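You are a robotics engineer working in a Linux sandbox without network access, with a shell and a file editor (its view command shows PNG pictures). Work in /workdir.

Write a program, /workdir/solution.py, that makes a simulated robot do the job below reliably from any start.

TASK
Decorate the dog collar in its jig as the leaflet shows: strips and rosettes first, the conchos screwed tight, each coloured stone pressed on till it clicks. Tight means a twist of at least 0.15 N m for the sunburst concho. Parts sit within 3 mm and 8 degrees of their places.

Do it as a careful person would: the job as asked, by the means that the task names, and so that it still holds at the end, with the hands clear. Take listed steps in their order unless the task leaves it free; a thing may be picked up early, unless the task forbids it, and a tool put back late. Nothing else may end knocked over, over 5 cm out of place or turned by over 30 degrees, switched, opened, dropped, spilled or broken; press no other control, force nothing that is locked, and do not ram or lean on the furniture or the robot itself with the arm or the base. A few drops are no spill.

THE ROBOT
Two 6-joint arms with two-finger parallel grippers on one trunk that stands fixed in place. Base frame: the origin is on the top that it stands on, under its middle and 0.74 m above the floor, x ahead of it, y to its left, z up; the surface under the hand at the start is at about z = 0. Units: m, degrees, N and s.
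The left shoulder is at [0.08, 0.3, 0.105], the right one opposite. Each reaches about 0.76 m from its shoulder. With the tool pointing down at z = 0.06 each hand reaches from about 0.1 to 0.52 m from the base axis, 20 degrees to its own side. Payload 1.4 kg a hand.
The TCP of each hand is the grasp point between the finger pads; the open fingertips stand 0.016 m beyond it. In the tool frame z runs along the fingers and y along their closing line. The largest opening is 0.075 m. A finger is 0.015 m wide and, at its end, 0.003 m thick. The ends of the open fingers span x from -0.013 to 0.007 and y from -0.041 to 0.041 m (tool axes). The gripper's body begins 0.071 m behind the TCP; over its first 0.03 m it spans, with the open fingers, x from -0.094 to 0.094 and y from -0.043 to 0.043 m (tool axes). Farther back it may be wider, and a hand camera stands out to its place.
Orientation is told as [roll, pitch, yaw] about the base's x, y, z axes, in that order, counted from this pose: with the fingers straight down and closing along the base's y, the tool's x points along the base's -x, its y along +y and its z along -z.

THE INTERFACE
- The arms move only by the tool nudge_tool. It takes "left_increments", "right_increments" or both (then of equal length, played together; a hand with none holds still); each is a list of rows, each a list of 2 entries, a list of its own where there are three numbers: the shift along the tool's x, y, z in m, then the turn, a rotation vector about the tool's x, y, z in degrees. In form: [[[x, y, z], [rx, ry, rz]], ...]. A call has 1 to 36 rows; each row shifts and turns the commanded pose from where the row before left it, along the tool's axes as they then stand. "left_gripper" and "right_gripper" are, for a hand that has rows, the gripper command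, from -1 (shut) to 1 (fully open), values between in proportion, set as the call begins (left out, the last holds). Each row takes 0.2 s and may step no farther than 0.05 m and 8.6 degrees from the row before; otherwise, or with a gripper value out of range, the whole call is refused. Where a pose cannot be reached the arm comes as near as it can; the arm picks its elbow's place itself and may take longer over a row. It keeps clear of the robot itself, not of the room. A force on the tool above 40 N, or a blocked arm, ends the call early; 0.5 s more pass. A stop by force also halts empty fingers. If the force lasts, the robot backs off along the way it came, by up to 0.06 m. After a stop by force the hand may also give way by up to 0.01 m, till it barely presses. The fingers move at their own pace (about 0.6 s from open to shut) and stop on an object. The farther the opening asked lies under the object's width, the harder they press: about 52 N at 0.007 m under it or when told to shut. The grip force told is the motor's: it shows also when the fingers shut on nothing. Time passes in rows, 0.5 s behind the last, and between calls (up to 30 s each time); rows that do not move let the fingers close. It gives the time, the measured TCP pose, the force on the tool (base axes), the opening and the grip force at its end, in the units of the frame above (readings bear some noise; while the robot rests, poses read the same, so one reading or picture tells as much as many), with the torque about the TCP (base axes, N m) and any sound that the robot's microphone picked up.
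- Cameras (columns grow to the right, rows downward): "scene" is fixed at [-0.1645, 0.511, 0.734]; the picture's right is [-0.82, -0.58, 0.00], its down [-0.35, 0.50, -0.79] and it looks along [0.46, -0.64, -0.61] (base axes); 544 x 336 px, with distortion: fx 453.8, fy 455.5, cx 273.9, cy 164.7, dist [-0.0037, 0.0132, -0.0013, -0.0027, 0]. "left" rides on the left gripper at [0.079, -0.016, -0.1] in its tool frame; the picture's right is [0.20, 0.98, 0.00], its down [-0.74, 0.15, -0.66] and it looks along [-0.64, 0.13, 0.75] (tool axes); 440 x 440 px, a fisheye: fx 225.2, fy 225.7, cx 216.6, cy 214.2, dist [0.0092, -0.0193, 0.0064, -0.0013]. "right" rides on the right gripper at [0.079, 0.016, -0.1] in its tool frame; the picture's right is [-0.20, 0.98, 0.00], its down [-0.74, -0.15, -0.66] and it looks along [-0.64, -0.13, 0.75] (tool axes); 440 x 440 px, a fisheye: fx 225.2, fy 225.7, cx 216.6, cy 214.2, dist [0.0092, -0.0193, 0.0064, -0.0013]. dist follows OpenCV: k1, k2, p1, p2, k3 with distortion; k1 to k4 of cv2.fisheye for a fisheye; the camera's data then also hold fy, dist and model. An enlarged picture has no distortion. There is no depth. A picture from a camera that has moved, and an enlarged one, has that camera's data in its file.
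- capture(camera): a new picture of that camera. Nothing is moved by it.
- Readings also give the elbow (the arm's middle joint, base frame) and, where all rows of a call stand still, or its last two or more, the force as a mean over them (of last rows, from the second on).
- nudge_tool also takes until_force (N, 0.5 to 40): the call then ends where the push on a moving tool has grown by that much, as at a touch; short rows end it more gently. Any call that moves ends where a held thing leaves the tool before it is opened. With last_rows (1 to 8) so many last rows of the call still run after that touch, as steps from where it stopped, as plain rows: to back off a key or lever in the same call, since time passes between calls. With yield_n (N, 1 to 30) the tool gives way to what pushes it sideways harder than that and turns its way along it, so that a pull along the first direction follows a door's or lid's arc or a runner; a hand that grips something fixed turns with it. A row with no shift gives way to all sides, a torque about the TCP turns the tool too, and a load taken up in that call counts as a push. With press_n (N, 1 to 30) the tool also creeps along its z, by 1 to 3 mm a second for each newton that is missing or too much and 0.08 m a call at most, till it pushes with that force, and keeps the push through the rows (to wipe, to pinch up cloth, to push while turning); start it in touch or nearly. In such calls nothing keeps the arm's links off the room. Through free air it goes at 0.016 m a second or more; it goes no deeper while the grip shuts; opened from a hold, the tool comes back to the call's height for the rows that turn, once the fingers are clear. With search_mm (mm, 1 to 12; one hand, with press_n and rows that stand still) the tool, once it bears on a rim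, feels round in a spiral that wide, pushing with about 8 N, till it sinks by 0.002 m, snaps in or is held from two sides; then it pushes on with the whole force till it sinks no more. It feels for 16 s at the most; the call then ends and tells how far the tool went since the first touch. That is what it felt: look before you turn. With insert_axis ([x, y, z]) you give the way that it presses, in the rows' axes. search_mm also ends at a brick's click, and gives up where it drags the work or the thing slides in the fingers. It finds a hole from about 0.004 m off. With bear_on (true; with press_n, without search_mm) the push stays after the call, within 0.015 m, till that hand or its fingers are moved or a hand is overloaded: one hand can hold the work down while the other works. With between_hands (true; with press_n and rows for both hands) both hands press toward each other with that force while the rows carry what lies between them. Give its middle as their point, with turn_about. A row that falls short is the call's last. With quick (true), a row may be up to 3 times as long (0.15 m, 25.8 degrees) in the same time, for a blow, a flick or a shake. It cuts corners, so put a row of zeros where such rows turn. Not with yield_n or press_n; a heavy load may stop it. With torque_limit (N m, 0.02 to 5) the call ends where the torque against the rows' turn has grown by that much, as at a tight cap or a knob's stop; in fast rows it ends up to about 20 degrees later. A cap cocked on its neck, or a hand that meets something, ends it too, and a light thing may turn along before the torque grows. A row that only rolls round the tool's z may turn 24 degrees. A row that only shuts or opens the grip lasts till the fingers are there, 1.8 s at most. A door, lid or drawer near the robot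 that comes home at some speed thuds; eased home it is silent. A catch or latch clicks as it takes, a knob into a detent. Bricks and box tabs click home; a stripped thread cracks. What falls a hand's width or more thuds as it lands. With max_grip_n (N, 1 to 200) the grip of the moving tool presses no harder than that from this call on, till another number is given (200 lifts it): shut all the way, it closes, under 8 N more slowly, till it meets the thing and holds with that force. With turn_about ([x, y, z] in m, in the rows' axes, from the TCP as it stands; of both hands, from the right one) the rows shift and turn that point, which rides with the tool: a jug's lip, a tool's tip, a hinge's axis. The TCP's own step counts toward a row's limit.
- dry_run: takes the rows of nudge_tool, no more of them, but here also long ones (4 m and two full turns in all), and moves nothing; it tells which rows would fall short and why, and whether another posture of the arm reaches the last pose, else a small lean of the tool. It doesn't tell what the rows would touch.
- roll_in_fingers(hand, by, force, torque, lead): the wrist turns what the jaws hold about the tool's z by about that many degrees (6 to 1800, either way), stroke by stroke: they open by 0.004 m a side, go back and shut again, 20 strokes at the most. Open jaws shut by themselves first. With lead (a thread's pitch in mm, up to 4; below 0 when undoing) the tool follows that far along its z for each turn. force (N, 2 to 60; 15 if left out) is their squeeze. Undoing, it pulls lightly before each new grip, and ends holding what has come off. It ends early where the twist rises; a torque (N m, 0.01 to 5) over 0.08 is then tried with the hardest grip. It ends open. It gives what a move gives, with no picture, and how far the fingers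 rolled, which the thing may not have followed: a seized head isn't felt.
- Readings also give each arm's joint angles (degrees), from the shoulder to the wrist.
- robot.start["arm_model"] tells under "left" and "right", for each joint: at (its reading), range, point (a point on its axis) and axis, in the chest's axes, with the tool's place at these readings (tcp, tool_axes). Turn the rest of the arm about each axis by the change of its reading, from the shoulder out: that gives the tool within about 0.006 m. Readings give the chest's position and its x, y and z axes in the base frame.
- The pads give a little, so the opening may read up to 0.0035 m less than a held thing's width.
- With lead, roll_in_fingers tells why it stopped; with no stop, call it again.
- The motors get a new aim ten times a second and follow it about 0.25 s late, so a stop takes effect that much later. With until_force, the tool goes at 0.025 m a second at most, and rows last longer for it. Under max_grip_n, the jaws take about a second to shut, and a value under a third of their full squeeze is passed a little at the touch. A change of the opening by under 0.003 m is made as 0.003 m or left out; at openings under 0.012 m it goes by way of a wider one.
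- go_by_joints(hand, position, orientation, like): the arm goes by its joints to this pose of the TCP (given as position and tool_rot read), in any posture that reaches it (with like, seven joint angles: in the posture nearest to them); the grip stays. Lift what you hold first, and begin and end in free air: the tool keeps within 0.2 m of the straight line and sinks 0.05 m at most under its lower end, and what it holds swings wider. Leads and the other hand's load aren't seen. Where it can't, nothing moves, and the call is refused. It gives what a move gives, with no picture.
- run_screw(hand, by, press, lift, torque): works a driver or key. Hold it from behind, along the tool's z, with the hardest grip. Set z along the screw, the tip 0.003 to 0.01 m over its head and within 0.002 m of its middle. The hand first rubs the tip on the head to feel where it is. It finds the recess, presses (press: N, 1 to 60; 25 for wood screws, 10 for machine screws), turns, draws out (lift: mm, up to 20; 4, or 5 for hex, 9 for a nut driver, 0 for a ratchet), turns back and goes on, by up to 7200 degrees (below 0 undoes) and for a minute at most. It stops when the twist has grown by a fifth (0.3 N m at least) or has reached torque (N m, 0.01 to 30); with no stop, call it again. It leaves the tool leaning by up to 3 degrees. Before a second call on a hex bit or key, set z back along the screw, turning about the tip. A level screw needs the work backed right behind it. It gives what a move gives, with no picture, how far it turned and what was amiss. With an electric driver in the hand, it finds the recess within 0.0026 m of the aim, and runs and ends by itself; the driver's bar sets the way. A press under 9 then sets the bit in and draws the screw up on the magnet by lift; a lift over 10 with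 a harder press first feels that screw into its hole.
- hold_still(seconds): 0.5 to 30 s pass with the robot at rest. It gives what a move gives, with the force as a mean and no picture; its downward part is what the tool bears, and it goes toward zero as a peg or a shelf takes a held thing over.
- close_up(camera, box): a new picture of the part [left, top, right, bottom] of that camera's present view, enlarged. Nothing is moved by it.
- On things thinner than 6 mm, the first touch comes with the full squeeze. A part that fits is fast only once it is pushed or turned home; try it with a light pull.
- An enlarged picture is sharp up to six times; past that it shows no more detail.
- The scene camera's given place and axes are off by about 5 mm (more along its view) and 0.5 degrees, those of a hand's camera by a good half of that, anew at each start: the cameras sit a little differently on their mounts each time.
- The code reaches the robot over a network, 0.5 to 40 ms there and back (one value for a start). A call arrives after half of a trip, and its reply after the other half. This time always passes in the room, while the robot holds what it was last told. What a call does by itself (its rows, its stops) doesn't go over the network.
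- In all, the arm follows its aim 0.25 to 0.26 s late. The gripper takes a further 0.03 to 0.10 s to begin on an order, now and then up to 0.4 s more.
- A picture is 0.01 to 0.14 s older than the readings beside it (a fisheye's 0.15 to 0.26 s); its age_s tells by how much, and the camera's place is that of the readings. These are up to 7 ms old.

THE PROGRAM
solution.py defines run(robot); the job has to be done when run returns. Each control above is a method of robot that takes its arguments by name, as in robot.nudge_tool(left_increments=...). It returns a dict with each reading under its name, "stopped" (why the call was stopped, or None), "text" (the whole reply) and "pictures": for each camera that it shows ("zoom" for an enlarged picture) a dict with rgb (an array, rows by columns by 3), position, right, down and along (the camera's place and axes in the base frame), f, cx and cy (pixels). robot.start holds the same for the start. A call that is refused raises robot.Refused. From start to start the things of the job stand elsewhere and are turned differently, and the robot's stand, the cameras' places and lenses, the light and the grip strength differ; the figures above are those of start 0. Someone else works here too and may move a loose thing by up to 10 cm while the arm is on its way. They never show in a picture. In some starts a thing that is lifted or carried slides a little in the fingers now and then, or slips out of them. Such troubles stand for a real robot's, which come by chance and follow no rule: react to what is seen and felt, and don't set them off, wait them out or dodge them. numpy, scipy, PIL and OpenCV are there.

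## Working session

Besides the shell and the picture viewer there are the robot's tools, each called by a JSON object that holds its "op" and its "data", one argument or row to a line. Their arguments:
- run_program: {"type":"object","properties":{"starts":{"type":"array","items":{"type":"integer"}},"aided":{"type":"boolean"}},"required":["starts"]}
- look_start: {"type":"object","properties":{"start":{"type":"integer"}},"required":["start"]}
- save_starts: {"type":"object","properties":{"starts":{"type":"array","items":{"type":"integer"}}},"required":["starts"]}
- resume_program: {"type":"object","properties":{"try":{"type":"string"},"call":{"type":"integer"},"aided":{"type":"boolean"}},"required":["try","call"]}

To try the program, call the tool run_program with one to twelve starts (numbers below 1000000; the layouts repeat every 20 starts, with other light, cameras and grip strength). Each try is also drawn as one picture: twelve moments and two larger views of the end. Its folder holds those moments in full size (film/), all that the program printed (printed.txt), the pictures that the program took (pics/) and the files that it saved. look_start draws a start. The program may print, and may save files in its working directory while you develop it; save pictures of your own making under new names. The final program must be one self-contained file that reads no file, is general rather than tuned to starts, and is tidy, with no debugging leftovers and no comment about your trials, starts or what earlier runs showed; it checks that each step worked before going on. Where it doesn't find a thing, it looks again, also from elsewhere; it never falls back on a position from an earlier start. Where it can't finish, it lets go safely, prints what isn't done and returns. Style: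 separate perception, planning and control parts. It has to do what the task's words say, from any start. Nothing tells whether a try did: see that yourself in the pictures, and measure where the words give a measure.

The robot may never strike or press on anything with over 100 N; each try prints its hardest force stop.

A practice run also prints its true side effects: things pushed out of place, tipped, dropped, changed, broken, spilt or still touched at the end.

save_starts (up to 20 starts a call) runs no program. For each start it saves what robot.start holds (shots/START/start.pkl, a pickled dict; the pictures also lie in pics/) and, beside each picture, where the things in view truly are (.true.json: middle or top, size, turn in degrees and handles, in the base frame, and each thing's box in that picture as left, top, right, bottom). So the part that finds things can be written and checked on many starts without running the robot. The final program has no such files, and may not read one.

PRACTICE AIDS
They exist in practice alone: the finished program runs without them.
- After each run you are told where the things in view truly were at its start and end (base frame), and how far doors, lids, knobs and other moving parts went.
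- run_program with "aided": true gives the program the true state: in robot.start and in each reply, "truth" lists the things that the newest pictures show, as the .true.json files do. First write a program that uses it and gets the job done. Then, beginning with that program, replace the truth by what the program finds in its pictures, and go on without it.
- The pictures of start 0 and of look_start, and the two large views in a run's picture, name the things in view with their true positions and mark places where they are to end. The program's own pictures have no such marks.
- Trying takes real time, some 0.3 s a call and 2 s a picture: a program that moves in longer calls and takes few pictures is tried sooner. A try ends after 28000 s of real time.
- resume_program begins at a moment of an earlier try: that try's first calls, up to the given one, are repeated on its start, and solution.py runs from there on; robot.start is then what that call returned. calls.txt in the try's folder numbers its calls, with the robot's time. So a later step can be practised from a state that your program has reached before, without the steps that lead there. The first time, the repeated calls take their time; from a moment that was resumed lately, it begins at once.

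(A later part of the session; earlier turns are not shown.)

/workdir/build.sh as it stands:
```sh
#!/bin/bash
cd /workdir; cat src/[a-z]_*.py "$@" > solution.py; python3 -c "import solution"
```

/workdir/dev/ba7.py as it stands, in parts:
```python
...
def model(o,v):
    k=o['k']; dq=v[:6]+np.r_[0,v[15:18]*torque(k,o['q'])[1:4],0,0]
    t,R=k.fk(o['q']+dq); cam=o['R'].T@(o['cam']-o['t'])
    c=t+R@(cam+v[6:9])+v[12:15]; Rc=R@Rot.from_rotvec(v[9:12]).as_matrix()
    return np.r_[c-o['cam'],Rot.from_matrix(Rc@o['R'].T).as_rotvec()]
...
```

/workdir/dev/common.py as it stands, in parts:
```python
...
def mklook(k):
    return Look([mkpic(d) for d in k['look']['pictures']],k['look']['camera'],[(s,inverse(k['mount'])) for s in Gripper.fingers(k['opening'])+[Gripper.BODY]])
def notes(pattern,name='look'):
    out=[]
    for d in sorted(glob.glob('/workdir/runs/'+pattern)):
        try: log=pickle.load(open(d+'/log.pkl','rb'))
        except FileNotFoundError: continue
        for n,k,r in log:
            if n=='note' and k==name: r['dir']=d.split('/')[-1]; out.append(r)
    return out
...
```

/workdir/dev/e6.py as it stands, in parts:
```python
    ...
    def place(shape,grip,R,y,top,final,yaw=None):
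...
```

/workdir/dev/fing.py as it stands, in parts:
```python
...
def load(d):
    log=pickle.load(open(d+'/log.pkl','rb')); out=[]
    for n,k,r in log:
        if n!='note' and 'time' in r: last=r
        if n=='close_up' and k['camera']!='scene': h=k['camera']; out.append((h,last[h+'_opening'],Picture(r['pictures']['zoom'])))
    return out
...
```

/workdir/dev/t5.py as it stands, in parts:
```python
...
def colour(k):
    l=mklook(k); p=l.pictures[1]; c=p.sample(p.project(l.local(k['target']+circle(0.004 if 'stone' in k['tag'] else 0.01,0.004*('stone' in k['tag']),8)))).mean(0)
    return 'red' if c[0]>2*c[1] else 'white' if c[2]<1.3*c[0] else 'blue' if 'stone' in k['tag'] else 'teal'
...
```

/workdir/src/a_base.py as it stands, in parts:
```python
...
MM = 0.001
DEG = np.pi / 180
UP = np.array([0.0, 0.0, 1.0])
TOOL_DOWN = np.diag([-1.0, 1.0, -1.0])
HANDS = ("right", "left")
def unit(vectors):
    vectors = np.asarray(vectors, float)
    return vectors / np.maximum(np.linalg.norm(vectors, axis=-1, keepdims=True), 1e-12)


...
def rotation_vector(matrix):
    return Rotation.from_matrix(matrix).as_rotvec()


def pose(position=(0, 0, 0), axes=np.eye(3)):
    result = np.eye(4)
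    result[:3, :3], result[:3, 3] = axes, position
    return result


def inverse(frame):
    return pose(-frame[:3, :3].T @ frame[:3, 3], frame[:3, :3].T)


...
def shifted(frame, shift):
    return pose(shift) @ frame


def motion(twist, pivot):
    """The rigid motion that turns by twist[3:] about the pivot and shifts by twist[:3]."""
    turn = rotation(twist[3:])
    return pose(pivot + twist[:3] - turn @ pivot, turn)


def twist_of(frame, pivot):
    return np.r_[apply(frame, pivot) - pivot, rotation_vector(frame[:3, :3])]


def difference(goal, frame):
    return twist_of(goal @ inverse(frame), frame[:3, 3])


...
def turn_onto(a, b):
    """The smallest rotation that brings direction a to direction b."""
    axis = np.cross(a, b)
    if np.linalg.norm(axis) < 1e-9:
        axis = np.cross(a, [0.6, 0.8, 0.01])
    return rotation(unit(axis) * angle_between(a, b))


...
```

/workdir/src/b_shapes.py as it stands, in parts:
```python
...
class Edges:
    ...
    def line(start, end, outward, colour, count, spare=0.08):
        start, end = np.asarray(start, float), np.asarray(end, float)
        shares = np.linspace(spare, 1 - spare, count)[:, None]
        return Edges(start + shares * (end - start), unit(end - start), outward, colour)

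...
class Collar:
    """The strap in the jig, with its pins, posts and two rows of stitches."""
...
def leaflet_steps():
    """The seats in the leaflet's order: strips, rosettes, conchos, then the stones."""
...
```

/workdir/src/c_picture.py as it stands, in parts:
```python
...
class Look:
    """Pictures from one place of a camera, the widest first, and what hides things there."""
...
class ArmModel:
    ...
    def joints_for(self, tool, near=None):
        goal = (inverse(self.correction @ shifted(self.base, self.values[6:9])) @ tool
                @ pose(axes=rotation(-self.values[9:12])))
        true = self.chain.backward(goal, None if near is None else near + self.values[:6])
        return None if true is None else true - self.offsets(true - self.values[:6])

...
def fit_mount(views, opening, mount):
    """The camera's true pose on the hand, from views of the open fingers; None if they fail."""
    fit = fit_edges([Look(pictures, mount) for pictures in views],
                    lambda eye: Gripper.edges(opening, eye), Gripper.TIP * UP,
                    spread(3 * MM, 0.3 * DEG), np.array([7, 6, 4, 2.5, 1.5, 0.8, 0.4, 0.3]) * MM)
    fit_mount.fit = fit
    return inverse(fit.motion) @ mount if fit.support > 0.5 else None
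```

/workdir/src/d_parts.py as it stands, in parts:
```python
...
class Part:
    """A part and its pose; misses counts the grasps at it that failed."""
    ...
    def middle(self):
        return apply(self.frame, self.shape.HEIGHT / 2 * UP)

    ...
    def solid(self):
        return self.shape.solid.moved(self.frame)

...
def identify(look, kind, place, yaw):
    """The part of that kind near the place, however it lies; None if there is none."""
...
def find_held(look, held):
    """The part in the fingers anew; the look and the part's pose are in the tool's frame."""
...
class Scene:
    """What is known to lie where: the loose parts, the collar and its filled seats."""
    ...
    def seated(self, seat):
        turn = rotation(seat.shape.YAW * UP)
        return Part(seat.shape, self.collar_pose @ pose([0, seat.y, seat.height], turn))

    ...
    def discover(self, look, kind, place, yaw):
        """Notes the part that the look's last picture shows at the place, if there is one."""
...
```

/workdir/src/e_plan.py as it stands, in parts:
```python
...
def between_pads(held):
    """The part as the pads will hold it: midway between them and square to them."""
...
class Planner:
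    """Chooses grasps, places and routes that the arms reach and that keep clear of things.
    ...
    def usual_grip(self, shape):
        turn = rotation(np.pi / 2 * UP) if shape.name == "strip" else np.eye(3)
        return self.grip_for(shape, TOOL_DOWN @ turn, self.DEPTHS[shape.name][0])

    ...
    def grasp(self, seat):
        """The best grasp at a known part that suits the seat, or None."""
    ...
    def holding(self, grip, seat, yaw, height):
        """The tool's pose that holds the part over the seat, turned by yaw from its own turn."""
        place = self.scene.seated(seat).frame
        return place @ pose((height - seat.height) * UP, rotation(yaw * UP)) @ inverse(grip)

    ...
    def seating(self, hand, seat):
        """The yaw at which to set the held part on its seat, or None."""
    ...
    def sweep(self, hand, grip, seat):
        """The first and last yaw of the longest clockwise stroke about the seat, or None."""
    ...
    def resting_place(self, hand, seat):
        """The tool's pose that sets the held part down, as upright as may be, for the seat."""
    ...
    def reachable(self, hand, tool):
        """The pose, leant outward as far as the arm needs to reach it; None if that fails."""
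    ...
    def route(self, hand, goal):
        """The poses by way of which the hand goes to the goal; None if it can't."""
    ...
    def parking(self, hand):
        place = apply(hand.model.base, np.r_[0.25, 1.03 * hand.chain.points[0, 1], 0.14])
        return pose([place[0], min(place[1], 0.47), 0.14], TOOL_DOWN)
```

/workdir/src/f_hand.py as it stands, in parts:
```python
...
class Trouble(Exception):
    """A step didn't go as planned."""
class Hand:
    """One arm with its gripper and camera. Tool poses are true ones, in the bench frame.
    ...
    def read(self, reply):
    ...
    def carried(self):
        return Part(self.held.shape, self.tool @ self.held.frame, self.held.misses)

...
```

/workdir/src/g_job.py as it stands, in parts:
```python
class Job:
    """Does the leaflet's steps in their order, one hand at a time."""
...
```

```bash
    def go(self, hand, tool):
        """Takes the hand to the pose, after the other one has made way."""
        if self.hand not in (None, hand):
            self.go(self.hand, self.planner.parking(self.hand))
        self.hand = hand
        route = self.planner.route(hand, tool)
        if route is None:
            raise Trouble(f"the {hand.name} hand has no way to its goal")
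        hand.travel(*route)

    def look(self, close_up=None):
        return self.hand.look(self.scene.landmarks, close_up)

    def take_in(self, look, sure=None):
        self.scene.update(look, partial(self.hand.enlarge, look), sure)

    def survey(self):
        """Shows each hand's camera the bench and its own fingers, and finds the parts."""
        views = list(self.planner.views(0))
        for hand in self.hands:
            hand.jump(shifted(hand.tool, [-0.03, 0, 0]))
            fingers = []
            for view in [view for owner, view in views if owner is hand]:
                self.go(hand, view)
                look = self.look()
                if len(fingers) < 3:
                    fingers.append(hand.finger_pictures())
                if look.fit:
                    self.take_in(look)
            mount = fit_mount(fingers, hand.opening, hand.model.mount)
            if mount is not None:
                hand.model.mount = mount
            self.look()

    def search(self, seat):
        """Looks over the table till a part for the seat is found; gives a grasp at it."""
        for _ in range(3):
            self.rounds += 1
            views = list(self.planner.views(self.rounds))
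            while views:
                hand, view = views.pop(int(np.argmin([np.linalg.norm(
                    view[:2, 3] - self.hand.tool[:2, 3]) + (hand is not self.hand) for hand, view in views])))
                self.go(hand, view)
                self.take_in(self.look())
                grasp = self.planner.grasp(seat)
                if grasp:
                    return grasp
        raise Lost(f"no {seat.shape.colour} {seat.shape.name} was found within reach")

    # ---- taking a part and putting it down

    def approach(self, seat):
        """Brings a hand over a part for the seat that it sees there; gives the grasp."""
        seen = None
        for _ in range(8):
            grasp = self.planner.grasp(seat) or self.search(seat)
            hover = shifted(grasp.tool, 0.025 * UP)
            step = difference(hover, grasp.hand.tool)
            if (grasp.part is seen and grasp.hand is self.hand and np.linalg.norm(step[:2]) < 0.015
                    and np.linalg.norm(step[3:]) < 35 * DEG):
                return grasp
            self.go(grasp.hand, hover)
            self.hand.set_opening(grasp.opening)
            look = self.look(grasp.part.close_up)
            seen = grasp.part if self.scene.refresh(look, grasp.part) else None
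            self.take_in(look, seen)
        raise Trouble(f"no {seat.shape.name} stayed in sight")

    def take(self, grasp):
        """Shuts the fingers on the part, which they hover over."""
        hand, part = grasp.hand, grasp.part
        part.misses.append((hand.name, grasp.tool[:3, :3]))
        if abs(hand.opening - grasp.opening) > 2 * MM:
            hand.set_opening(grasp.opening)
        tips = apply(grasp.tool, Gripper.skin(grasp.opening))[:, 2].min()
        hand.settle(shifted(grasp.tool, (min(part.solid.top - tips, 14 * MM) + 3 * MM) * UP))
        before = part.frame
        if not self.scene.refresh(self.look(part.close_up), part):
            raise Trouble(f"the {part.shape.name} is no longer under the hand")
        change = difference(part.frame, before)
        if np.linalg.norm(change[:3]) > 4 * MM or angle_between(part.frame[:3, 2], before[:3, 2]) > 0.2:
            raise Trouble(f"the {part.shape.name} doesn't lie as it seemed to")
        tool = grasp.tool if part.shape.name == "strip" else shifted(
            before @ inverse(grasp.grip), part.middle - Part(part.shape, before).middle)
        hand.glide(shifted(tool, -0.6 * MM * UP))
        if hand.tool[2, 3] > tool[2, 3] + 2 * MM:
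            raise Trouble(f"the fingers didn't get down beside the {part.shape.name}")
        hand.shut(self.SQUEEZE[part.shape.name])
        if not hand.has(part.shape):
            raise Trouble(f"the fingers missed the {part.shape.name}")
        part.misses.pop()
        self.scene.loose.remove(part)
        hand.held = between_pads(Part(part.shape, inverse(hand.tool) @ part.frame, part.misses))

    def check_held(self, look):
        """Finds the part in the fingers anew, as it may have slid."""
        hand = self.hand
        held = hand.has(hand.held.shape) and find_held(
            Look(look.pictures, hand.model.mount, hand.blockers()), hand.held)
        if not held:
            raise Trouble(f"the {hand.held.shape.name} isn't in the fingers as it was")
        hand.held.frame = held.frame

    def let_go(self):
        """Opens the fingers a little, lifts them clear, and gives the part as it was left."""
        hand, part = self.hand, self.hand.carried
        hand.held = None
        hand.set_opening(2 * part.shape.RADIUS + Planner.SPARE)
        hand.rise(0.027)
        return part

    def put_down(self, seat):
        """Sets the held part on a free place from which it can be taken for the seat."""
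        hand = self.hand
        tool = self.planner.resting_place(hand, seat)
        if tool is None:
            raise Trouble(f"there is no free place for the {hand.held.shape.name}")
        floor = (Part(hand.held.shape, tool @ hand.held.frame)).solid.corners[:, 2].min()
        self.go(hand, shifted(tool, 0.015 * UP))
        look = self.look(hand.carried.close_up)
        with suppress(Trouble):
            self.check_held(look)
        lowest = Part(hand.held.shape, tool @ hand.held.frame).solid.corners[:, 2].min()
        hand.glide(shifted(tool, (floor - lowest - 0.5 * MM) * UP))
        part = self.let_go()
        self.scene.loose.append(part)
        look = self.look(part.close_up)
        self.take_in(look, part if self.scene.refresh(look, part) else None)

    # ---- setting a part on its seat

    def sight(self, seat):
        """Finds the collar and the held part anew; gives the look and the part's place on it."""
        part = self.hand.carried
        look = self.look((part.middle - 5 * MM * UP, max(part.shape.SPAN + 8 * MM, 0.033)))
        self.check_held(look)
        self.scene.find_collar(look, seat.y)
        return look, apply(inverse(self.scene.collar_pose), self.hand.carried.frame[:3, 3])

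    def held_yaw(self, seat):
        """The yaw of the held part on the seat: a strip's is that of the pins."""
        yaw = yaw_of(inverse(self.scene.seated(seat).frame) @ self.hand.carried.frame)
        return yaw - wrapped(yaw, np.pi) if seat.shape.name == "strip" else yaw

    def holding(self, seat, height):
        return self.planner.holding(self.hand.held.frame, seat, self.held_yaw(seat), height)

    def thread(self, seat, yaw):
        """Lowers the held part onto the seat's pin."""
        hand = self.hand
        self.go(hand, self.planner.holding(hand.held.frame, seat, yaw, seat.entry + 0.015))
        look, _ = self.sight(seat)
        if seat.base and not self.scene.find_on(look, seat.base):
            self.doubted = seat.base
            raise Trouble(f"{seat.base} isn't seen in its place")
        hand.settle(self.holding(seat, seat.entry + 2.5 * MM), tries=3)
        self.sight(seat)
        hand.glide(self.holding(seat, seat.entry - 4 * MM))
        for radius in (1.5 * MM, 2.5 * MM, 3.5 * MM, None):
            _, place = self.sight(seat)
            if place[2] < seat.entry - 1.5 * MM and np.hypot(place[0], place[1] - seat.y) < 1.6 * MM:
                return
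            if radius:
                hand.swirl(self.holding(seat, seat.entry - 3.5 * MM), radius)
        raise Trouble(f"the {seat.shape.name} didn't find its pin")

    def snap(self, seat):
        """Presses the held stone home; tells whether it clicked."""
        hand = self.hand
        hand.glide(self.holding(seat, seat.height))
        hand.press((15, 22, 30), lambda: "snap" in hand.heard)
        return "snap" in hand.heard

    def stroke(self, seat, height, snug):
        """Turns the held concho clockwise as far as the wrist goes; gives the twist reached."""
        hand, grip = self.hand, self.hand.held.frame
        sweep = self.planner.sweep(hand, grip, seat)
        if sweep is None:
            return 0.0
        middle = (sweep[0] + sweep[1]) / 2
        yaw, twist, firm = middle + wrapped(self.held_yaw(seat) - middle), 0.0, False
        while yaw > sweep[1] + 1 * DEG and twist < self.TIGHT:
            if snug and not firm:
                hand.shut(200)
                firm = True
            step = min(yaw - sweep[1], (4 if snug else 15) * DEG)
            hand.follow([self.planner.holding(grip, seat, turn, height)
                         for turn in np.linspace(yaw, yaw - step, 4)])
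            yaw, twist = yaw - step, hand.twist
            snug = twist > self.SNUG
        hand.play([hand.joints] * 2)
        return twist

    def screw(self, seat):
        """Screws the held concho down, stroke by stroke; tells whether it came tight."""
        hand, height, twist = self.hand, seat.height + 0.7 * MM, 0.0
        grip = self.planner.usual_grip(seat.shape)
        sweep = self.planner.sweep(hand, grip, seat)
        for _ in range(20 if sweep else 0):
            twist = self.stroke(seat, height - 0.7 * MM, twist > self.SNUG)
            if twist >= self.TIGHT:
                return True
            held, hand.held = hand.held, None
            hand.set_opening(2 * seat.shape.RADIUS + 10 * MM)
            start = self.planner.holding(grip, seat, sweep[0], seat.height)
            back = np.linspace(wrapped(tool_yaw(hand.tool) - tool_yaw(start) + 2.5) - 2.5, 0, 36)
            clear = hand.tool[2, 3] - start[2, 3] + seat.height + 1.5 * MM
            hand.follow([self.planner.holding(grip, seat, sweep[0] + turn, clear) for turn in back])
            look = self.look((self.scene.seated(seat).middle, 0.033))
            self.scene.find_collar(look, seat.y)
            part = self.scene.find_on(look, seat)
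            if part is None:
                raise Trouble("the concho has left its post")
            height = apply(inverse(self.scene.collar_pose), part.frame[:3, 3])[2]
            hand.settle(self.planner.holding(grip, seat, sweep[0], height), tries=1)
            hand.shut(self.SQUEEZE["concho"])
            hand.held = Part(seat.shape, grip, held.misses)
            if not hand.has(seat.shape):
                raise Trouble("the fingers missed the concho on its post")
        return False

    def fasten(self, seat):
        """Takes the part that is held on its pin home, lets go, and checks that it sits."""
        hand, fast = self.hand, True
        try:
            if seat.shape.name == "concho":
                fast = self.screw(seat)
            elif seat.shape.name == "stone":
                fast = self.snap(seat)
            else:
                hand.glide(self.holding(seat, seat.height + 0.6 * MM))
        finally:
            if hand.held:
                self.let_go()
        look = self.look((self.scene.seated(seat).middle, max(seat.shape.SPAN + 10 * MM, 0.033)))
        self.scene.find_collar(look, seat.y)
        part = self.scene.find_on(look, seat)
        if part and fast and (inverse(self.scene.seated(seat).frame) @ part.frame)[2, 3] < 1.5 * MM:
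            self.scene.filled.append(seat)
        else:
            self.scene.loose += [part] if part else []
            raise Trouble(f"{seat} doesn't sit yet")

    # ---- the whole

    def work_on(self, seat):
        """Takes a part for the seat and either fastens it there or sets it down more handily."""
        grasp = self.approach(seat)
        hand, part = grasp.hand, grasp.part
        self.take(grasp)
        hand.heard = ""
        if not self.scene.is_on(part, seat):
            hand.rise(0.021)
            suits = part.shape.colour == seat.shape.colour
            yaw = self.planner.seating(hand, seat) if suits else None
            if yaw is None:
                return self.put_down(seat)
            self.thread(seat, yaw)
        return self.fasten(seat)

    def recover(self, seat):
        """Frees the hand after a trouble, and looks at what has become of things."""
        hand = self.hand
        if hand.held and hand.opening < 5 * MM:
            hand.held = None
        if not hand.held:
            hand.set_opening(max(hand.opening + 5 * MM, 0.02))
        hand.rise(0.03)
        hand.jump(self.planner.reachable(hand, shifted(hand.tool, 5 * MM * UP)))
        if hand.held:
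            self.put_down(seat)
        else:
            self.take_in(self.look())

    def finish(self):
        for seat in self.seats:
            for _ in range(self.PASSES):
                if seat in self.scene.filled:
                    break
                try:
                    self.work_on(seat)
                except (Trouble, self.robot.Refused) as trouble:
                    print(f"{seat}: {trouble}")
                    self.recover(seat)
            if seat not in self.scene.filled:
                return


class Lost(Exception):
    """A part is nowhere to be found."""


def run(robot):
    job = Job(robot)
    job.survey()
    try:
        job.finish()
    except Lost as reason:
        print(reason)
    job.go(job.hand, job.planner.parking(job.hand))
    undone = [str(seat) for seat in job.seats if seat not in job.scene.filled]
    print("Not done: " + "; ".join(undone) if undone else "The collar is decorated.")
EOF
sed -i 's/^from functools import lru_cache/from functools import lru_cache, partial/; s/^from copy import copy/from contextlib import suppress\nfrom copy import copy/' src/a_base.py
./build.sh && echo ok
```

```text
ok
```

```bash
cd /workdir && cat > dev/p0.py <<'EOF'
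exec(open('/workdir/dev/common.py').read())
KINDS={'stone stud':'stone','sunburst concho':'concho','leather rosette':'rosette','leather overlay strip':'strip'}
out={}
for d in sorted(glob.glob('/workdir/runs/01[67]*')):
    S=Scene(0); N=notes(d.split('/')[-1])
    for k in N:
        l=mklook(k); org=k['org']
        for i,t in enumerate(k['zoomed']):
            c=np.array(t['centre'])-org; li=Look([l.pictures[0],l.pictures[i+1]],l.camera,l.blockers)
            S.discover(li,KINDS[t['name']],c,(t['yaw']+90)*DEG if 'strip' in t['name'] else 0)
    out[int(d[-2:])-40]=(org,[(p.shape.name,p.shape.colour,p.frame) for p in S.loose]); print(d[-2:],len(S.loose),sorted(p.shape.colour[0] for p in S.loose if p.shape.name=='stone'),end='; ')
pickle.dump(out,open('/workdir/dev/layouts.pkl','wb'))
EOF
cat > dev/p1.py <<'EOF'
exec(open('/workdir/dev/common.py').read())
L=pickle.load(open('/workdir/dev/layouts.pkl','rb')); SH={'stone':Stone,'concho':Concho,'rosette':Rosette,'strip':Strip}
class R: pass
def setup(n):
    org,parts=L[n]; r=R(); r.start=pickle.load(open(f'/workdir/shots/{n}/start.pkl','rb'))
    hands=[Hand(r,h,pose(org)) for h in HANDS]; S=Scene(0); S.loose=[Part(SH[a](b),F) for a,b,F in parts]; P=Planner(S,hands)
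    for h in hands: h.joints=h.model.joints_for(P.reachable(h,P.parking(h)))
    return P,S,hands
def desc(T): 
    e=Rotation.from_matrix(T[:3,:3]@TOOL_DOWN).as_euler('ZYX',degrees=True); return '%d/%d/%d'%tuple(np.round(e))
if __name__=='__main__':
  for n in map(int,sys.argv[1:]):
    P,S,hands=setup(n); line=[]; T0=time.time(); relays=0
    for seat in leaflet_steps():
        for k in range(5):
            t=time.time(); g=P.grasp(seat); t=time.time()-t
            if not g: line.append(f'NO {seat}'); break
            h=g.hand; c=P.last_cost; S.loose.remove(g.part); h.held=between_pads(Part(g.part.shape,g.grip)); park=h.joints
            rt=P.route(h,shifted(g.tool,0.025*UP)); h.joints=h.model.joints_for(shifted(g.tool,0.01*UP))
            y=P.seating(h,seat) if g.part.shape.colour==seat.shape.colour or g.part.tilt<1.7 else None
            s=f'{seat.shape.name[:3]}{seat.y*1000:+.0f} {h.name[0]} ({g.part.middle[0]*1000:.0f},{g.part.middle[1]*1000:.0f},t{g.part.tilt/DEG:.0f}) {desc(g.tool)} c{c:.1f} t{t:.1f}'
            if y is not None:
                T=P.holding(h.held.frame,seat,y,seat.entry+0.015); r2=P.route(h,T)
                sw=P.sweep(h,P.usual_grip(seat.shape),seat) if seat.shape.name=='concho' else None
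                if c>4 or not rt or not r2 or (sw and sw[0]-sw[1]<2.8) or t>3: line.append(s+f' ->{desc(T)} r{rt and len(rt)},{r2 and len(r2)}'+(f' sw{(sw[0]-sw[1])/DEG:.0f}' if sw else ''))
                S.filled.append(seat); h.held=None; h.joints=park; break
            t=time.time(); T=P.resting_place(h,seat); t=time.time()-t; relays+=1
            if T is None: line.append(s+' NOPLACE'); break
            p=Part(h.held.shape,T@h.held.frame)
            if not(c<14.5 and g.part.tilt<0.2 and P.last_cost<3 and t<3): line.append(s+f' down ({p.middle[0]*1000:.0f},{p.middle[1]*1000:.0f},t{p.tilt/DEG:.0f}) {desc(T)} c{P.last_cost:.1f} t{t:.1f}')
            low=p.solid.corners[:,2].min(); ax=p.frame[:3,2]
            goal=UP if p.tilt<55*DEG else unit(ax*[1,1,0]) if p.tilt<103*DEG else -UP
            p=Part(p.shape,motion(np.r_[0,0,0,rotation_vector(turn_onto(ax,goal))],p.middle)@p.frame); p.frame[2,3]+=low-p.solid.corners[:,2].min()
            S.loose.append(p); h.held=None; h.joints=park
    print(n,L[n][0][:2],f'relays {relays} {time.time()-T0:.0f}s',*line,sep='\n   ' if 0 else ' | ')
EOF
export OMP_NUM_THREADS=1 OPENBLAS_NUM_THREADS=1; python3 dev/p0.py; echo; (python3 dev/p1.py 0 1 2 3 4 > /tmp/a 2>&1 & python3 dev/p1.py 5 6 7 8 9 >/tmp/b 2>&1; wait); cat /tmp/a /tmp/b
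```

```text
40 13 ['b', 'b', 'r', 'w', 'w']; 41 13 ['b', 'b', 'r', 'r', 'w', 'w']; 42 13 ['b', 'b', 'r', 'w', 'w']; 43 14 ['b', 'b', 'r', 'r', 'w', 'w']; 44 12 ['b', 'r', 'r', 'w', 'w']; 45 12 ['b', 'b', 'r', 'w']; 46 13 ['b', 'b', 'r', 'r', 'w', 'w']; 47 13 ['b', 'b', 'r', 'w', 'w']; 48 12 ['b', 'b', 'r', 'w', 'w']; 49 13 ['b', 'b', 'r', 'r', 'w']; 50 11 ['b', 'r', 'w']; 51 12 ['b', 'b', 'r', 'w']; 52 14 ['b', 'b', 'r', 'r', 'w', 'w']; 53 12 ['b', 'r', 'r', 'w', 'w']; 54 12 ['b', 'r', 'r', 'w', 'w']; 55 12 ['b', 'b', 'w', 'w']; 56 12 ['b', 'b', 'r', 'r', 'w']; 57 13 ['b', 'b', 'r', 'w', 'w']; 58 11 ['b', 'w', 'w']; 59 12 ['b', 'b', 'r', 'r', 'w']; 
0 | [ 0.19 -0.1 ] | relays 1 8s | NO the red stone -128 mm from the middle | sto-160 l (125,244,t39) 88/20/0 c13.0 t0.8 down (100,160,t1) 0/-20/0 c0.6 t0.5
1 | [0.24 0.05] | relays 0 6s | NO the silver concho -54 mm from the middle
2 | [ 0.24 -0.05] | relays 0 7s | str-128 r (144,102,t6) 98/-6/0 c4.1 t0.1 ->90/0/0 r3,3 | NO the red stone -128 mm from the middle
3 | [ 0.19 -0.15] | relays 0 10s | con-54 r (206,115,t0) 75/0/0 c2.6 t0.4 ->21/0/0 r3,3 sw90 | sto-96 r (223,227,t0) -60/-6/6 c7.5 t2.2 ->-28/-6/0 r3,3
4 | [ 0.24 -0.05] | relays 0 8s | NO the silver concho -54 mm from the middle | sto-128 r (205,119,t0) -60/0/6 c6.5 t1.4 ->0/0/0 r3,3 | NO the blue stone -160 mm from the middle
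5 | [ 0.19 -0.2 ] | relays 0 8s | con+0 r (217,-79,t0) 75/0/0 c0.8 t0.6 ->25/0/0 r3,3 sw105 | con-54 r (59,-273,t0) 45/0/0 c0.9 t0.6 ->-36/0/0 r3,4 sw75 | NO the white stone -96 mm from the middle | NO the red stone -128 mm from the middle
6 | [0.24 0.05] | relays 2 27s | NO the silver concho -54 mm from the middle | sto+160 l (214,-74,t0) 75/6/0 c4.9 t1.0 ->0/6/0 r3,3 | sto-96 l (45,30,t165) 0/-35/-6 c48.9 t18.8 down (80,-0,t98) 60/44/0 c0.4 t0.5 | sto-96 l (80,-0,t90) 60/-20/0 c14.9 t0.2 down (80,-20,t26) 60/44/0 c0.3 t0.6
7 | [0.19 0.  ] | relays 0 5s | NO the red stone -128 mm from the middle
8 | [ 0.19 -0.1 ] | relays 0 4s | NO the silver concho -54 mm from the middle | NO the red stone -128 mm from the middle
9 | [ 0.24 -0.15] | relays 0 5s | str-128 r (145,142,t9) 93/0/0 c4.2 t0.1 ->90/-9/0 r3,3 | NO the white stone -96 mm from the middle
```

```bash
cd /workdir && df -h . | tail -1; du -sh runs | tail -1; ls runs/015_start*/ runs/015_start*/pics | head -20; f=$(ls runs/015_start*/pics/*zoom*.json | head -1); cat $f; echo; head -12 runs/015_start*/calls.txt | cut -c1-150 | head -14
```

```text
/dev/vda        252G  6.1G   76G   8% /
4.2G	runs
runs/015_start2/:
calls.txt
film
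film.png
log.pkl
pics
printed.txt
solution.py

runs/015_start2/pics:
092_zoom.json
092_zoom.png
{"position": [0.1575, -0.1339, 0.1329], "right": [0.1033, 0.9942, 0.0299], "down": [0.7339, -0.0965, 0.6724], "along": [0.6714, -0.0476, -0.7396], "f": 915.2, "cx": 230.2, "cy": 337.7, "age_s": 0.214}
1 1.3 s go_by_joints
2 2.6 s nudge_tool
3 2.7 s capture
4 5.2 s nudge_tool
5 5.2 s capture
6 6.1 s close_up
7 6.1 s close_up
8 6.2 s capture
9 11.0 s nudge_tool
10 11.0 s capture
11 11.0 s close_up
12 18.0 s nudge_tool
```

```bash
cd /workdir && cat > dev/trace.py <<'EOF'

# ---- dev trace
import pickle as _pickle, time as _time, traceback as _tb
np.set_printoptions(suppress=True,linewidth=220,precision=1,floatmode='fixed')
_U=np.array([MM]*3+[DEG]*3); _LOG=open('verbose.txt','w'); _PK=open('looks.pkl','wb'); _S={'n':0,'t':0,'truth':None,'job':None}
def say(*a): print(_S['n'],*a,file=_LOG,flush=True)
class _Rec:
    def __init__(s,robot): s.robot=robot; s.Refused=robot.Refused; s.start=robot.start
    def __getattr__(s,n):
        def f(**k):
            r=getattr(s.robot,n)(**k); _S['n']+=1; _S['t']=r.get('time',_S['t'])
            if r.get('truth') is not None: _S['truth']=r['truth']
            if r.get('heard'): say('HEARD',r['heard'])
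            if r.get('stopped'): say('STOPPED',r['stopped'],r['text'][:300])
            return r
        return f
def _wrap(owner,name,after):
    old=getattr(owner,name)
    def new(*a,**k):
        t=_time.time(); r=old(*a,**k); _S['dt']=_time.time()-t; after(r,*a,**k); return r
    setattr(owner,name,new)
def _d(T): return '%s %s'%(T[:3,3]/MM,np.round(Rotation.from_matrix(T[:3,:3]@TOOL_DOWN).as_euler('ZYX',degrees=True)).astype(int))
def _p(p): return p and '%s %s %s t%.0f'%(p.shape.colour,p.shape.name,p.frame[:3,3]/MM,p.tilt/DEG)
def _save(tag,h,l):
    pics=[dict(p.__dict__,rgb=cv2.imencode('.jpg',p.rgb.astype(np.uint8),[1,96])[1]) for p in l.pictures]; sc=_S['job'].scene
    _pickle.dump(dict(n=_S['n'],tag=tag,h=h.name,q=h.joints,pics=pics,camera=l.camera,mount=h.model.mount,opening=h.opening,held=h.held and (h.held.shape.name,h.held.shape.colour,h.held.frame),truth=_S['truth'],collar=sc.collar_pose,filled=len(sc.filled)),_PK); _PK.flush()
_look=Hand.look
def _look2(h,*a):
    P=h.tool; l=_look(h,*a); say('  look',h.name[0],'FAIL' if not l.fit else '%s %.2f'%(difference(h.tool,P)/_U,l.fit.support)); _save('look',h,l); return l
Hand.look=_look2
_wrap(Hand,'enlarge',lambda l,h,*a:_save('enlarge',h,l))
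def _state(tag): return lambda r,h,T,*a,**k: say(' ',tag,difference(h.tool,T)/_U,'F',np.array(h.reply[h.name+'_force']))
for _n in('settle','glide','swirl'): _wrap(Hand,_n,_state(_n))
_wrap(Hand,'travel',lambda r,h,*T,**k: say('  travel',h.name[0],len(T),_d(T[-1]),'err',difference(h.tool,T[-1])[:3]/MM))
_wrap(Hand,'shut',lambda r,h,f: say('  shut',f,h.opening,h.reply[h.name+'_gripper_force']))
_wrap(Planner,'grasp',lambda g,P,seat: say('GRASP',seat.shape.name,seat.y,g and (g.hand.name,_p(g.part),_d(g.tool),round(g.opening,4),round(float(P.last_cost),1)),'%.1fs'%_S['dt']))
_wrap(Planner,'resting_place',lambda T,P,h,seat: say('REST',T is not None and _d(T),P.last_cost,'%.1fs'%_S['dt']))
_wrap(Scene,'discover',lambda p,s,l,kind,place,yaw: say('  discover',kind,place[:2]/MM,_p(p),'%.2f'%identify.fit.score))
_wrap(Scene,'refresh',lambda ok,s,l,p: say('  refresh',ok,_p(p)))
_wrap(Scene,'find_collar',lambda sup,s,l,y: say('  collar',twist_of(s.collar_pose,np.array([0,y,Collar.TOP]))/_U,'%.2f'%sup))
_wrap(Scene,'find_on',lambda p,s,l,seat: say('  on',seat.shape.name,p and twist_of(inverse(s.seated(seat).frame)@p.frame,np.zeros(3))/_U,'%.2f'%s.find_on_fit.support))
_wrap(Job,'check_held',lambda r,j,l: say('  held',*[x/_U if isinstance(x,np.ndarray) else round(x,2) if isinstance(x,float) else x for x in find_held.info],j.hand.held.frame[:3,3]/MM))
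_wrap(Job,'sight',lambda r,j,seat: say('  PART at',(r[1]-[0,seat.y,0])/MM,'tilt %.1f'%(j.hand.carried.tilt/DEG)))
_wrap(Job,'survey',lambda r,j: say('SURVEY',len(j.scene.loose),'mount %.2f'%fit_mount.fit.support))
_wrap(Job,'fasten',lambda r,j,seat: say('DONE',seat,'t=%.0f'%_S['t']))
_TW=[]
_wrap(Hand,'follow',lambda r,h,T: _TW.append(round(100*h.twist)))
def _stroke(r,j,seat,height,snug): say('  stroke h=%.1f'%(height/MM),_TW,j.hand.opening); _TW.clear()
_wrap(Job,'stroke',_stroke)
_init=Job.__init__
def _init2(j,robot): _S['job']=j; _init(j,robot)
Job.__init__=_init2
_print=print
_Trouble=Trouble.__init__
def _tr(s,*a): _Trouble(s,*a); say('TROUBLE',*a)
Trouble.__init__=_tr
_run=run
def run(robot):
    t=_time.time()
    try: _run(_Rec(robot))
    except Exception: print(_tb.format_exc()[-1200:]); say(_tb.format_exc())
    print('calls',_S['n'],'sim',_S['t'],'real %.0f'%(_time.time()-t))
EOF
./build.sh dev/trace.py
```

```text
(no output)
```

{"op": "run_program", "data": {
  "starts": [60,61],
  "aided": true
}}

```text
start 60: the program ran to its end; ended at 3779 s after 1556 calls; force stops 0; side effects: none; picture: runs/019_start60/film.png
truly, at the start (base frame, m): leather overlay strip middle [0.34, 0.042, 0.018], turned -87.0 degrees; leather overlay strip middle [0.346, -0.282, 0.018], turned -90.0 degrees; leather rosette middle [0.275, -0.025, 0.018], turned -90.0 degrees; leather rosette middle [0.275, -0.315, 0.018], turned -90.0 degrees; leather rosette middle [0.275, 0.095, 0.018], turned -90.0 degrees; sunburst concho middle [0.257, 0.239, 0.005], turned 98.0 degrees; sunburst concho middle [0.235, -0.425, 0.005], turned -144.0 degrees; sunburst concho middle [0.255, -0.162, 0.013], turned 159.0 degrees; stone stud middle [0.309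, -0.374, 0.006], turned -79.0 degrees; stone stud middle [0.384, -0.301, 0.006], turned -111.0 degrees; stone stud middle [0.285, -0.231, 0.014], turned -171.0 degrees; stone stud middle [0.398, -0.194, 0.006], turned -45.0 degrees; stone stud middle [0.39, -0.012, 0.006], turned 142.0 degrees; stone stud middle [0.315, 0.143, 0.01], turned 160.0 degrees; knurled pommel nut middle [0.315, 0.305, 0.011], turned 90.0 degrees; steel butt ring middle [0.32, 0.38, 0.005], turned -90.0 degrees
truly, at the end (base frame, m): leather overlay strip middle [0.19, -0.226, 0.015], turned -90.0 degrees; leather overlay strip middle [0.19, 0.03, 0.015], turned 90.0 degrees; leather rosette middle [0.191, -0.045, 0.015], turned -112.0 degrees; leather rosette middle [0.191, -0.098, 0.015], turned -96.0 degrees; leather rosette middle [0.191, -0.153, 0.015], turned -63.0 degrees; sunburst concho middle [0.19, -0.099, 0.022], turned 129.0 degrees; sunburst concho middle [0.19, -0.153, 0.022], turned 27.0 degrees; sunburst concho middle [0.19, -0.045, 0.022], turned -43.0 degrees; stone stud middle [0.19, 0.061, 0.023], turned -32.0 degrees; stone stud middle [0.257, 0.011, 0.014], turned -105.0 degrees; stone stud middle [0.285, -0.231, 0.014], turned -171.0 degrees; stone stud middle [0.398, -0.194, 0.006], turned -45.0 degrees; stone stud middle [0.39, -0.012, 0.006], turned 142.0 degrees; stone stud middle [0.315, 0.143, 0.01], turned 160.0 degrees; leather handle ring middle [0.24, 0.325, 0.007], turned -90.0 degrees; knurled pommel nut middle [0.315, 0.305, 0.011], turned 90.0 degrees
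the teal rosette -54 mm from the middle: the rosette didn't find its pin
the silver concho -54 mm from the middle: the teal rosette -54 mm from the middle isn't seen in its place
the blue stone +160 mm from the middle: the stone didn't find its pin
the red stone +128 mm from the middle: the stone isn't in the fingers as it was
the red stone +128 mm from the middle: the stone didn't find its pin
the red stone +128 mm from the middle: the stone didn't find its pin
the red stone +128 mm from the middle: the stone didn't find its pin
the red stone +128 mm from the middle: the stone didn't find its pin
the red stone +128 mm from the middle: the stone didn't find its pin
the red stone +128 mm from the middle: the stone didn't find its pin
the red stone +128 mm from the middle: the stone didn't find its pin
the red stone +128 mm from the middle: the stone didn't find its pin
the red stone +128 mm from the middle: the stone didn't find its pin
the red stone +128 mm from the middle: the stone didn't find its pin
the red stone +128 mm from the middle: the stone didn't find its pin
the red stone +128 mm from the middle: the stone didn't find its pin
the red stone +128 mm from the middle: the right hand fell short of its goal
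Not done: the red stone +128 mm from the middle; the white stone +96 mm from the middle; the white stone -96 mm from the middle; the red stone -128 mm from the middle; the blue stone -160 mm from the middle
calls 1556 sim 3778.8 real 5826

start 61: the program ran to its end; ended at 992 s after 425 calls; force stops 0; side effects: none; picture: runs/019_start61/film.png
truly, at the start (base frame, m): leather overlay strip middle [0.395, 0.209, 0.018], turned -94.0 degrees; leather overlay strip middle [0.385, -0.135, 0.018], turned -90.0 degrees; leather rosette middle [0.325, 0.125, 0.018], turned -90.0 degrees; leather rosette middle [0.325, -0.165, 0.018], turned -90.0 degrees; leather rosette middle [0.325, 0.245, 0.018], turned -90.0 degrees; sunburst concho middle [0.332, 0.358, 0.005], turned 3.0 degrees; sunburst concho middle [0.456, -0.218, 0.005], turned -40.0 degrees; sunburst concho middle [0.448, -0.139, 0.005], turned -163.0 degrees; stone stud middle [0.348, -0.026, 0.014], turned 173.0 degrees; stone stud middle [0.303, -0.083, 0.014], turned -3.0 degrees; stone stud middle [0.351, -0.283, 0.006], turned 166.0 degrees; stone stud middle [0.426, -0.051, 0.006], turned 78.0 degrees; stone stud middle [0.156, 0.174, 0.006], turned -171.0 degrees; stone stud middle [0.44, -0.011, 0.006], turned 160.0 degrees; knurled pommel nut middle [0.365, 0.455, 0.011], turned 90.0 degrees; leather handle ring middle [0.29, 0.475, 0.007], turned -90.0 degrees
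truly, at the end (base frame, m): leather overlay strip middle [0.241, 0.178, 0.015], turned -90.0 degrees; leather overlay strip middle [0.24, -0.078, 0.015], turned 90.0 degrees; leather rosette middle [0.24, 0.105, 0.015], turned -69.0 degrees; leather rosette middle [0.241, 0.051, 0.015], turned -136.0 degrees; leather rosette middle [0.325, 0.245, 0.018], turned -90.0 degrees; sunburst concho middle [0.332, 0.358, 0.005], turned 3.0 degrees; sunburst concho middle [0.456, -0.218, 0.005], turned -40.0 degrees; sunburst concho middle [0.448, -0.139, 0.005], turned -163.0 degrees; stone stud middle [0.348, -0.026, 0.014], turned 173.0 degrees; stone stud middle [0.303, -0.083, 0.014], turned -3.0 degrees; stone stud middle [0.351, -0.283, 0.006], turned 166.0 degrees; stone stud middle [0.426, -0.051, 0.006], turned 78.0 degrees; stone stud middle [0.156, 0.174, 0.006], turned -171.0 degrees; stone stud middle [0.44, -0.011, 0.006], turned 160.0 degrees; leather handle ring middle [0.29, 0.475, 0.007], turned -90.0 degrees; leather handle ring middle [0.22, 0.485, 0.007], turned -90.0 degrees
the teal rosette -54 mm from the middle: the fingers didn't get down beside the rosette
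the teal rosette -54 mm from the middle: the fingers didn't get down beside the rosette
the teal rosette -54 mm from the middle: the fingers didn't get down beside the rosette
the teal rosette -54 mm from the middle: the fingers didn't get down beside the rosette
the teal rosette -54 mm from the middle: the fingers didn't get down beside the rosette
the teal rosette -54 mm from the middle: the fingers didn't get down beside the rosette
the teal rosette -54 mm from the middle: the fingers didn't get down beside the rosette
the teal rosette -54 mm from the middle: the fingers didn't get down beside the rosette
the teal rosette -54 mm from the middle: the fingers didn't get down beside the rosette
the teal rosette -54 mm from the middle: the fingers didn't get down beside the rosette
the teal rosette -54 mm from the middle: the fingers didn't get down beside the rosette
the teal rosette -54 mm from the middle: the fingers didn't get down beside the rosette
the teal rosette -54 mm from the middle: the fingers didn't get down beside the rosette
the teal rosette -54 mm from the middle: the fingers didn't get down beside the rosette
Not done: the teal rosette -54 mm from the middle; the silver concho +54 mm from the middle; the silver concho +0 mm from the middle; the silver concho -54 mm from the middle; the blue stone +160 mm from the middle; the red stone +128 mm from the middle; the white stone +96 mm from the middle; the white stone -96 mm from the middle; the red stone -128 mm from the middle; the blue stone -160 mm from the middle
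calls 425 sim 992.4 real 963
```

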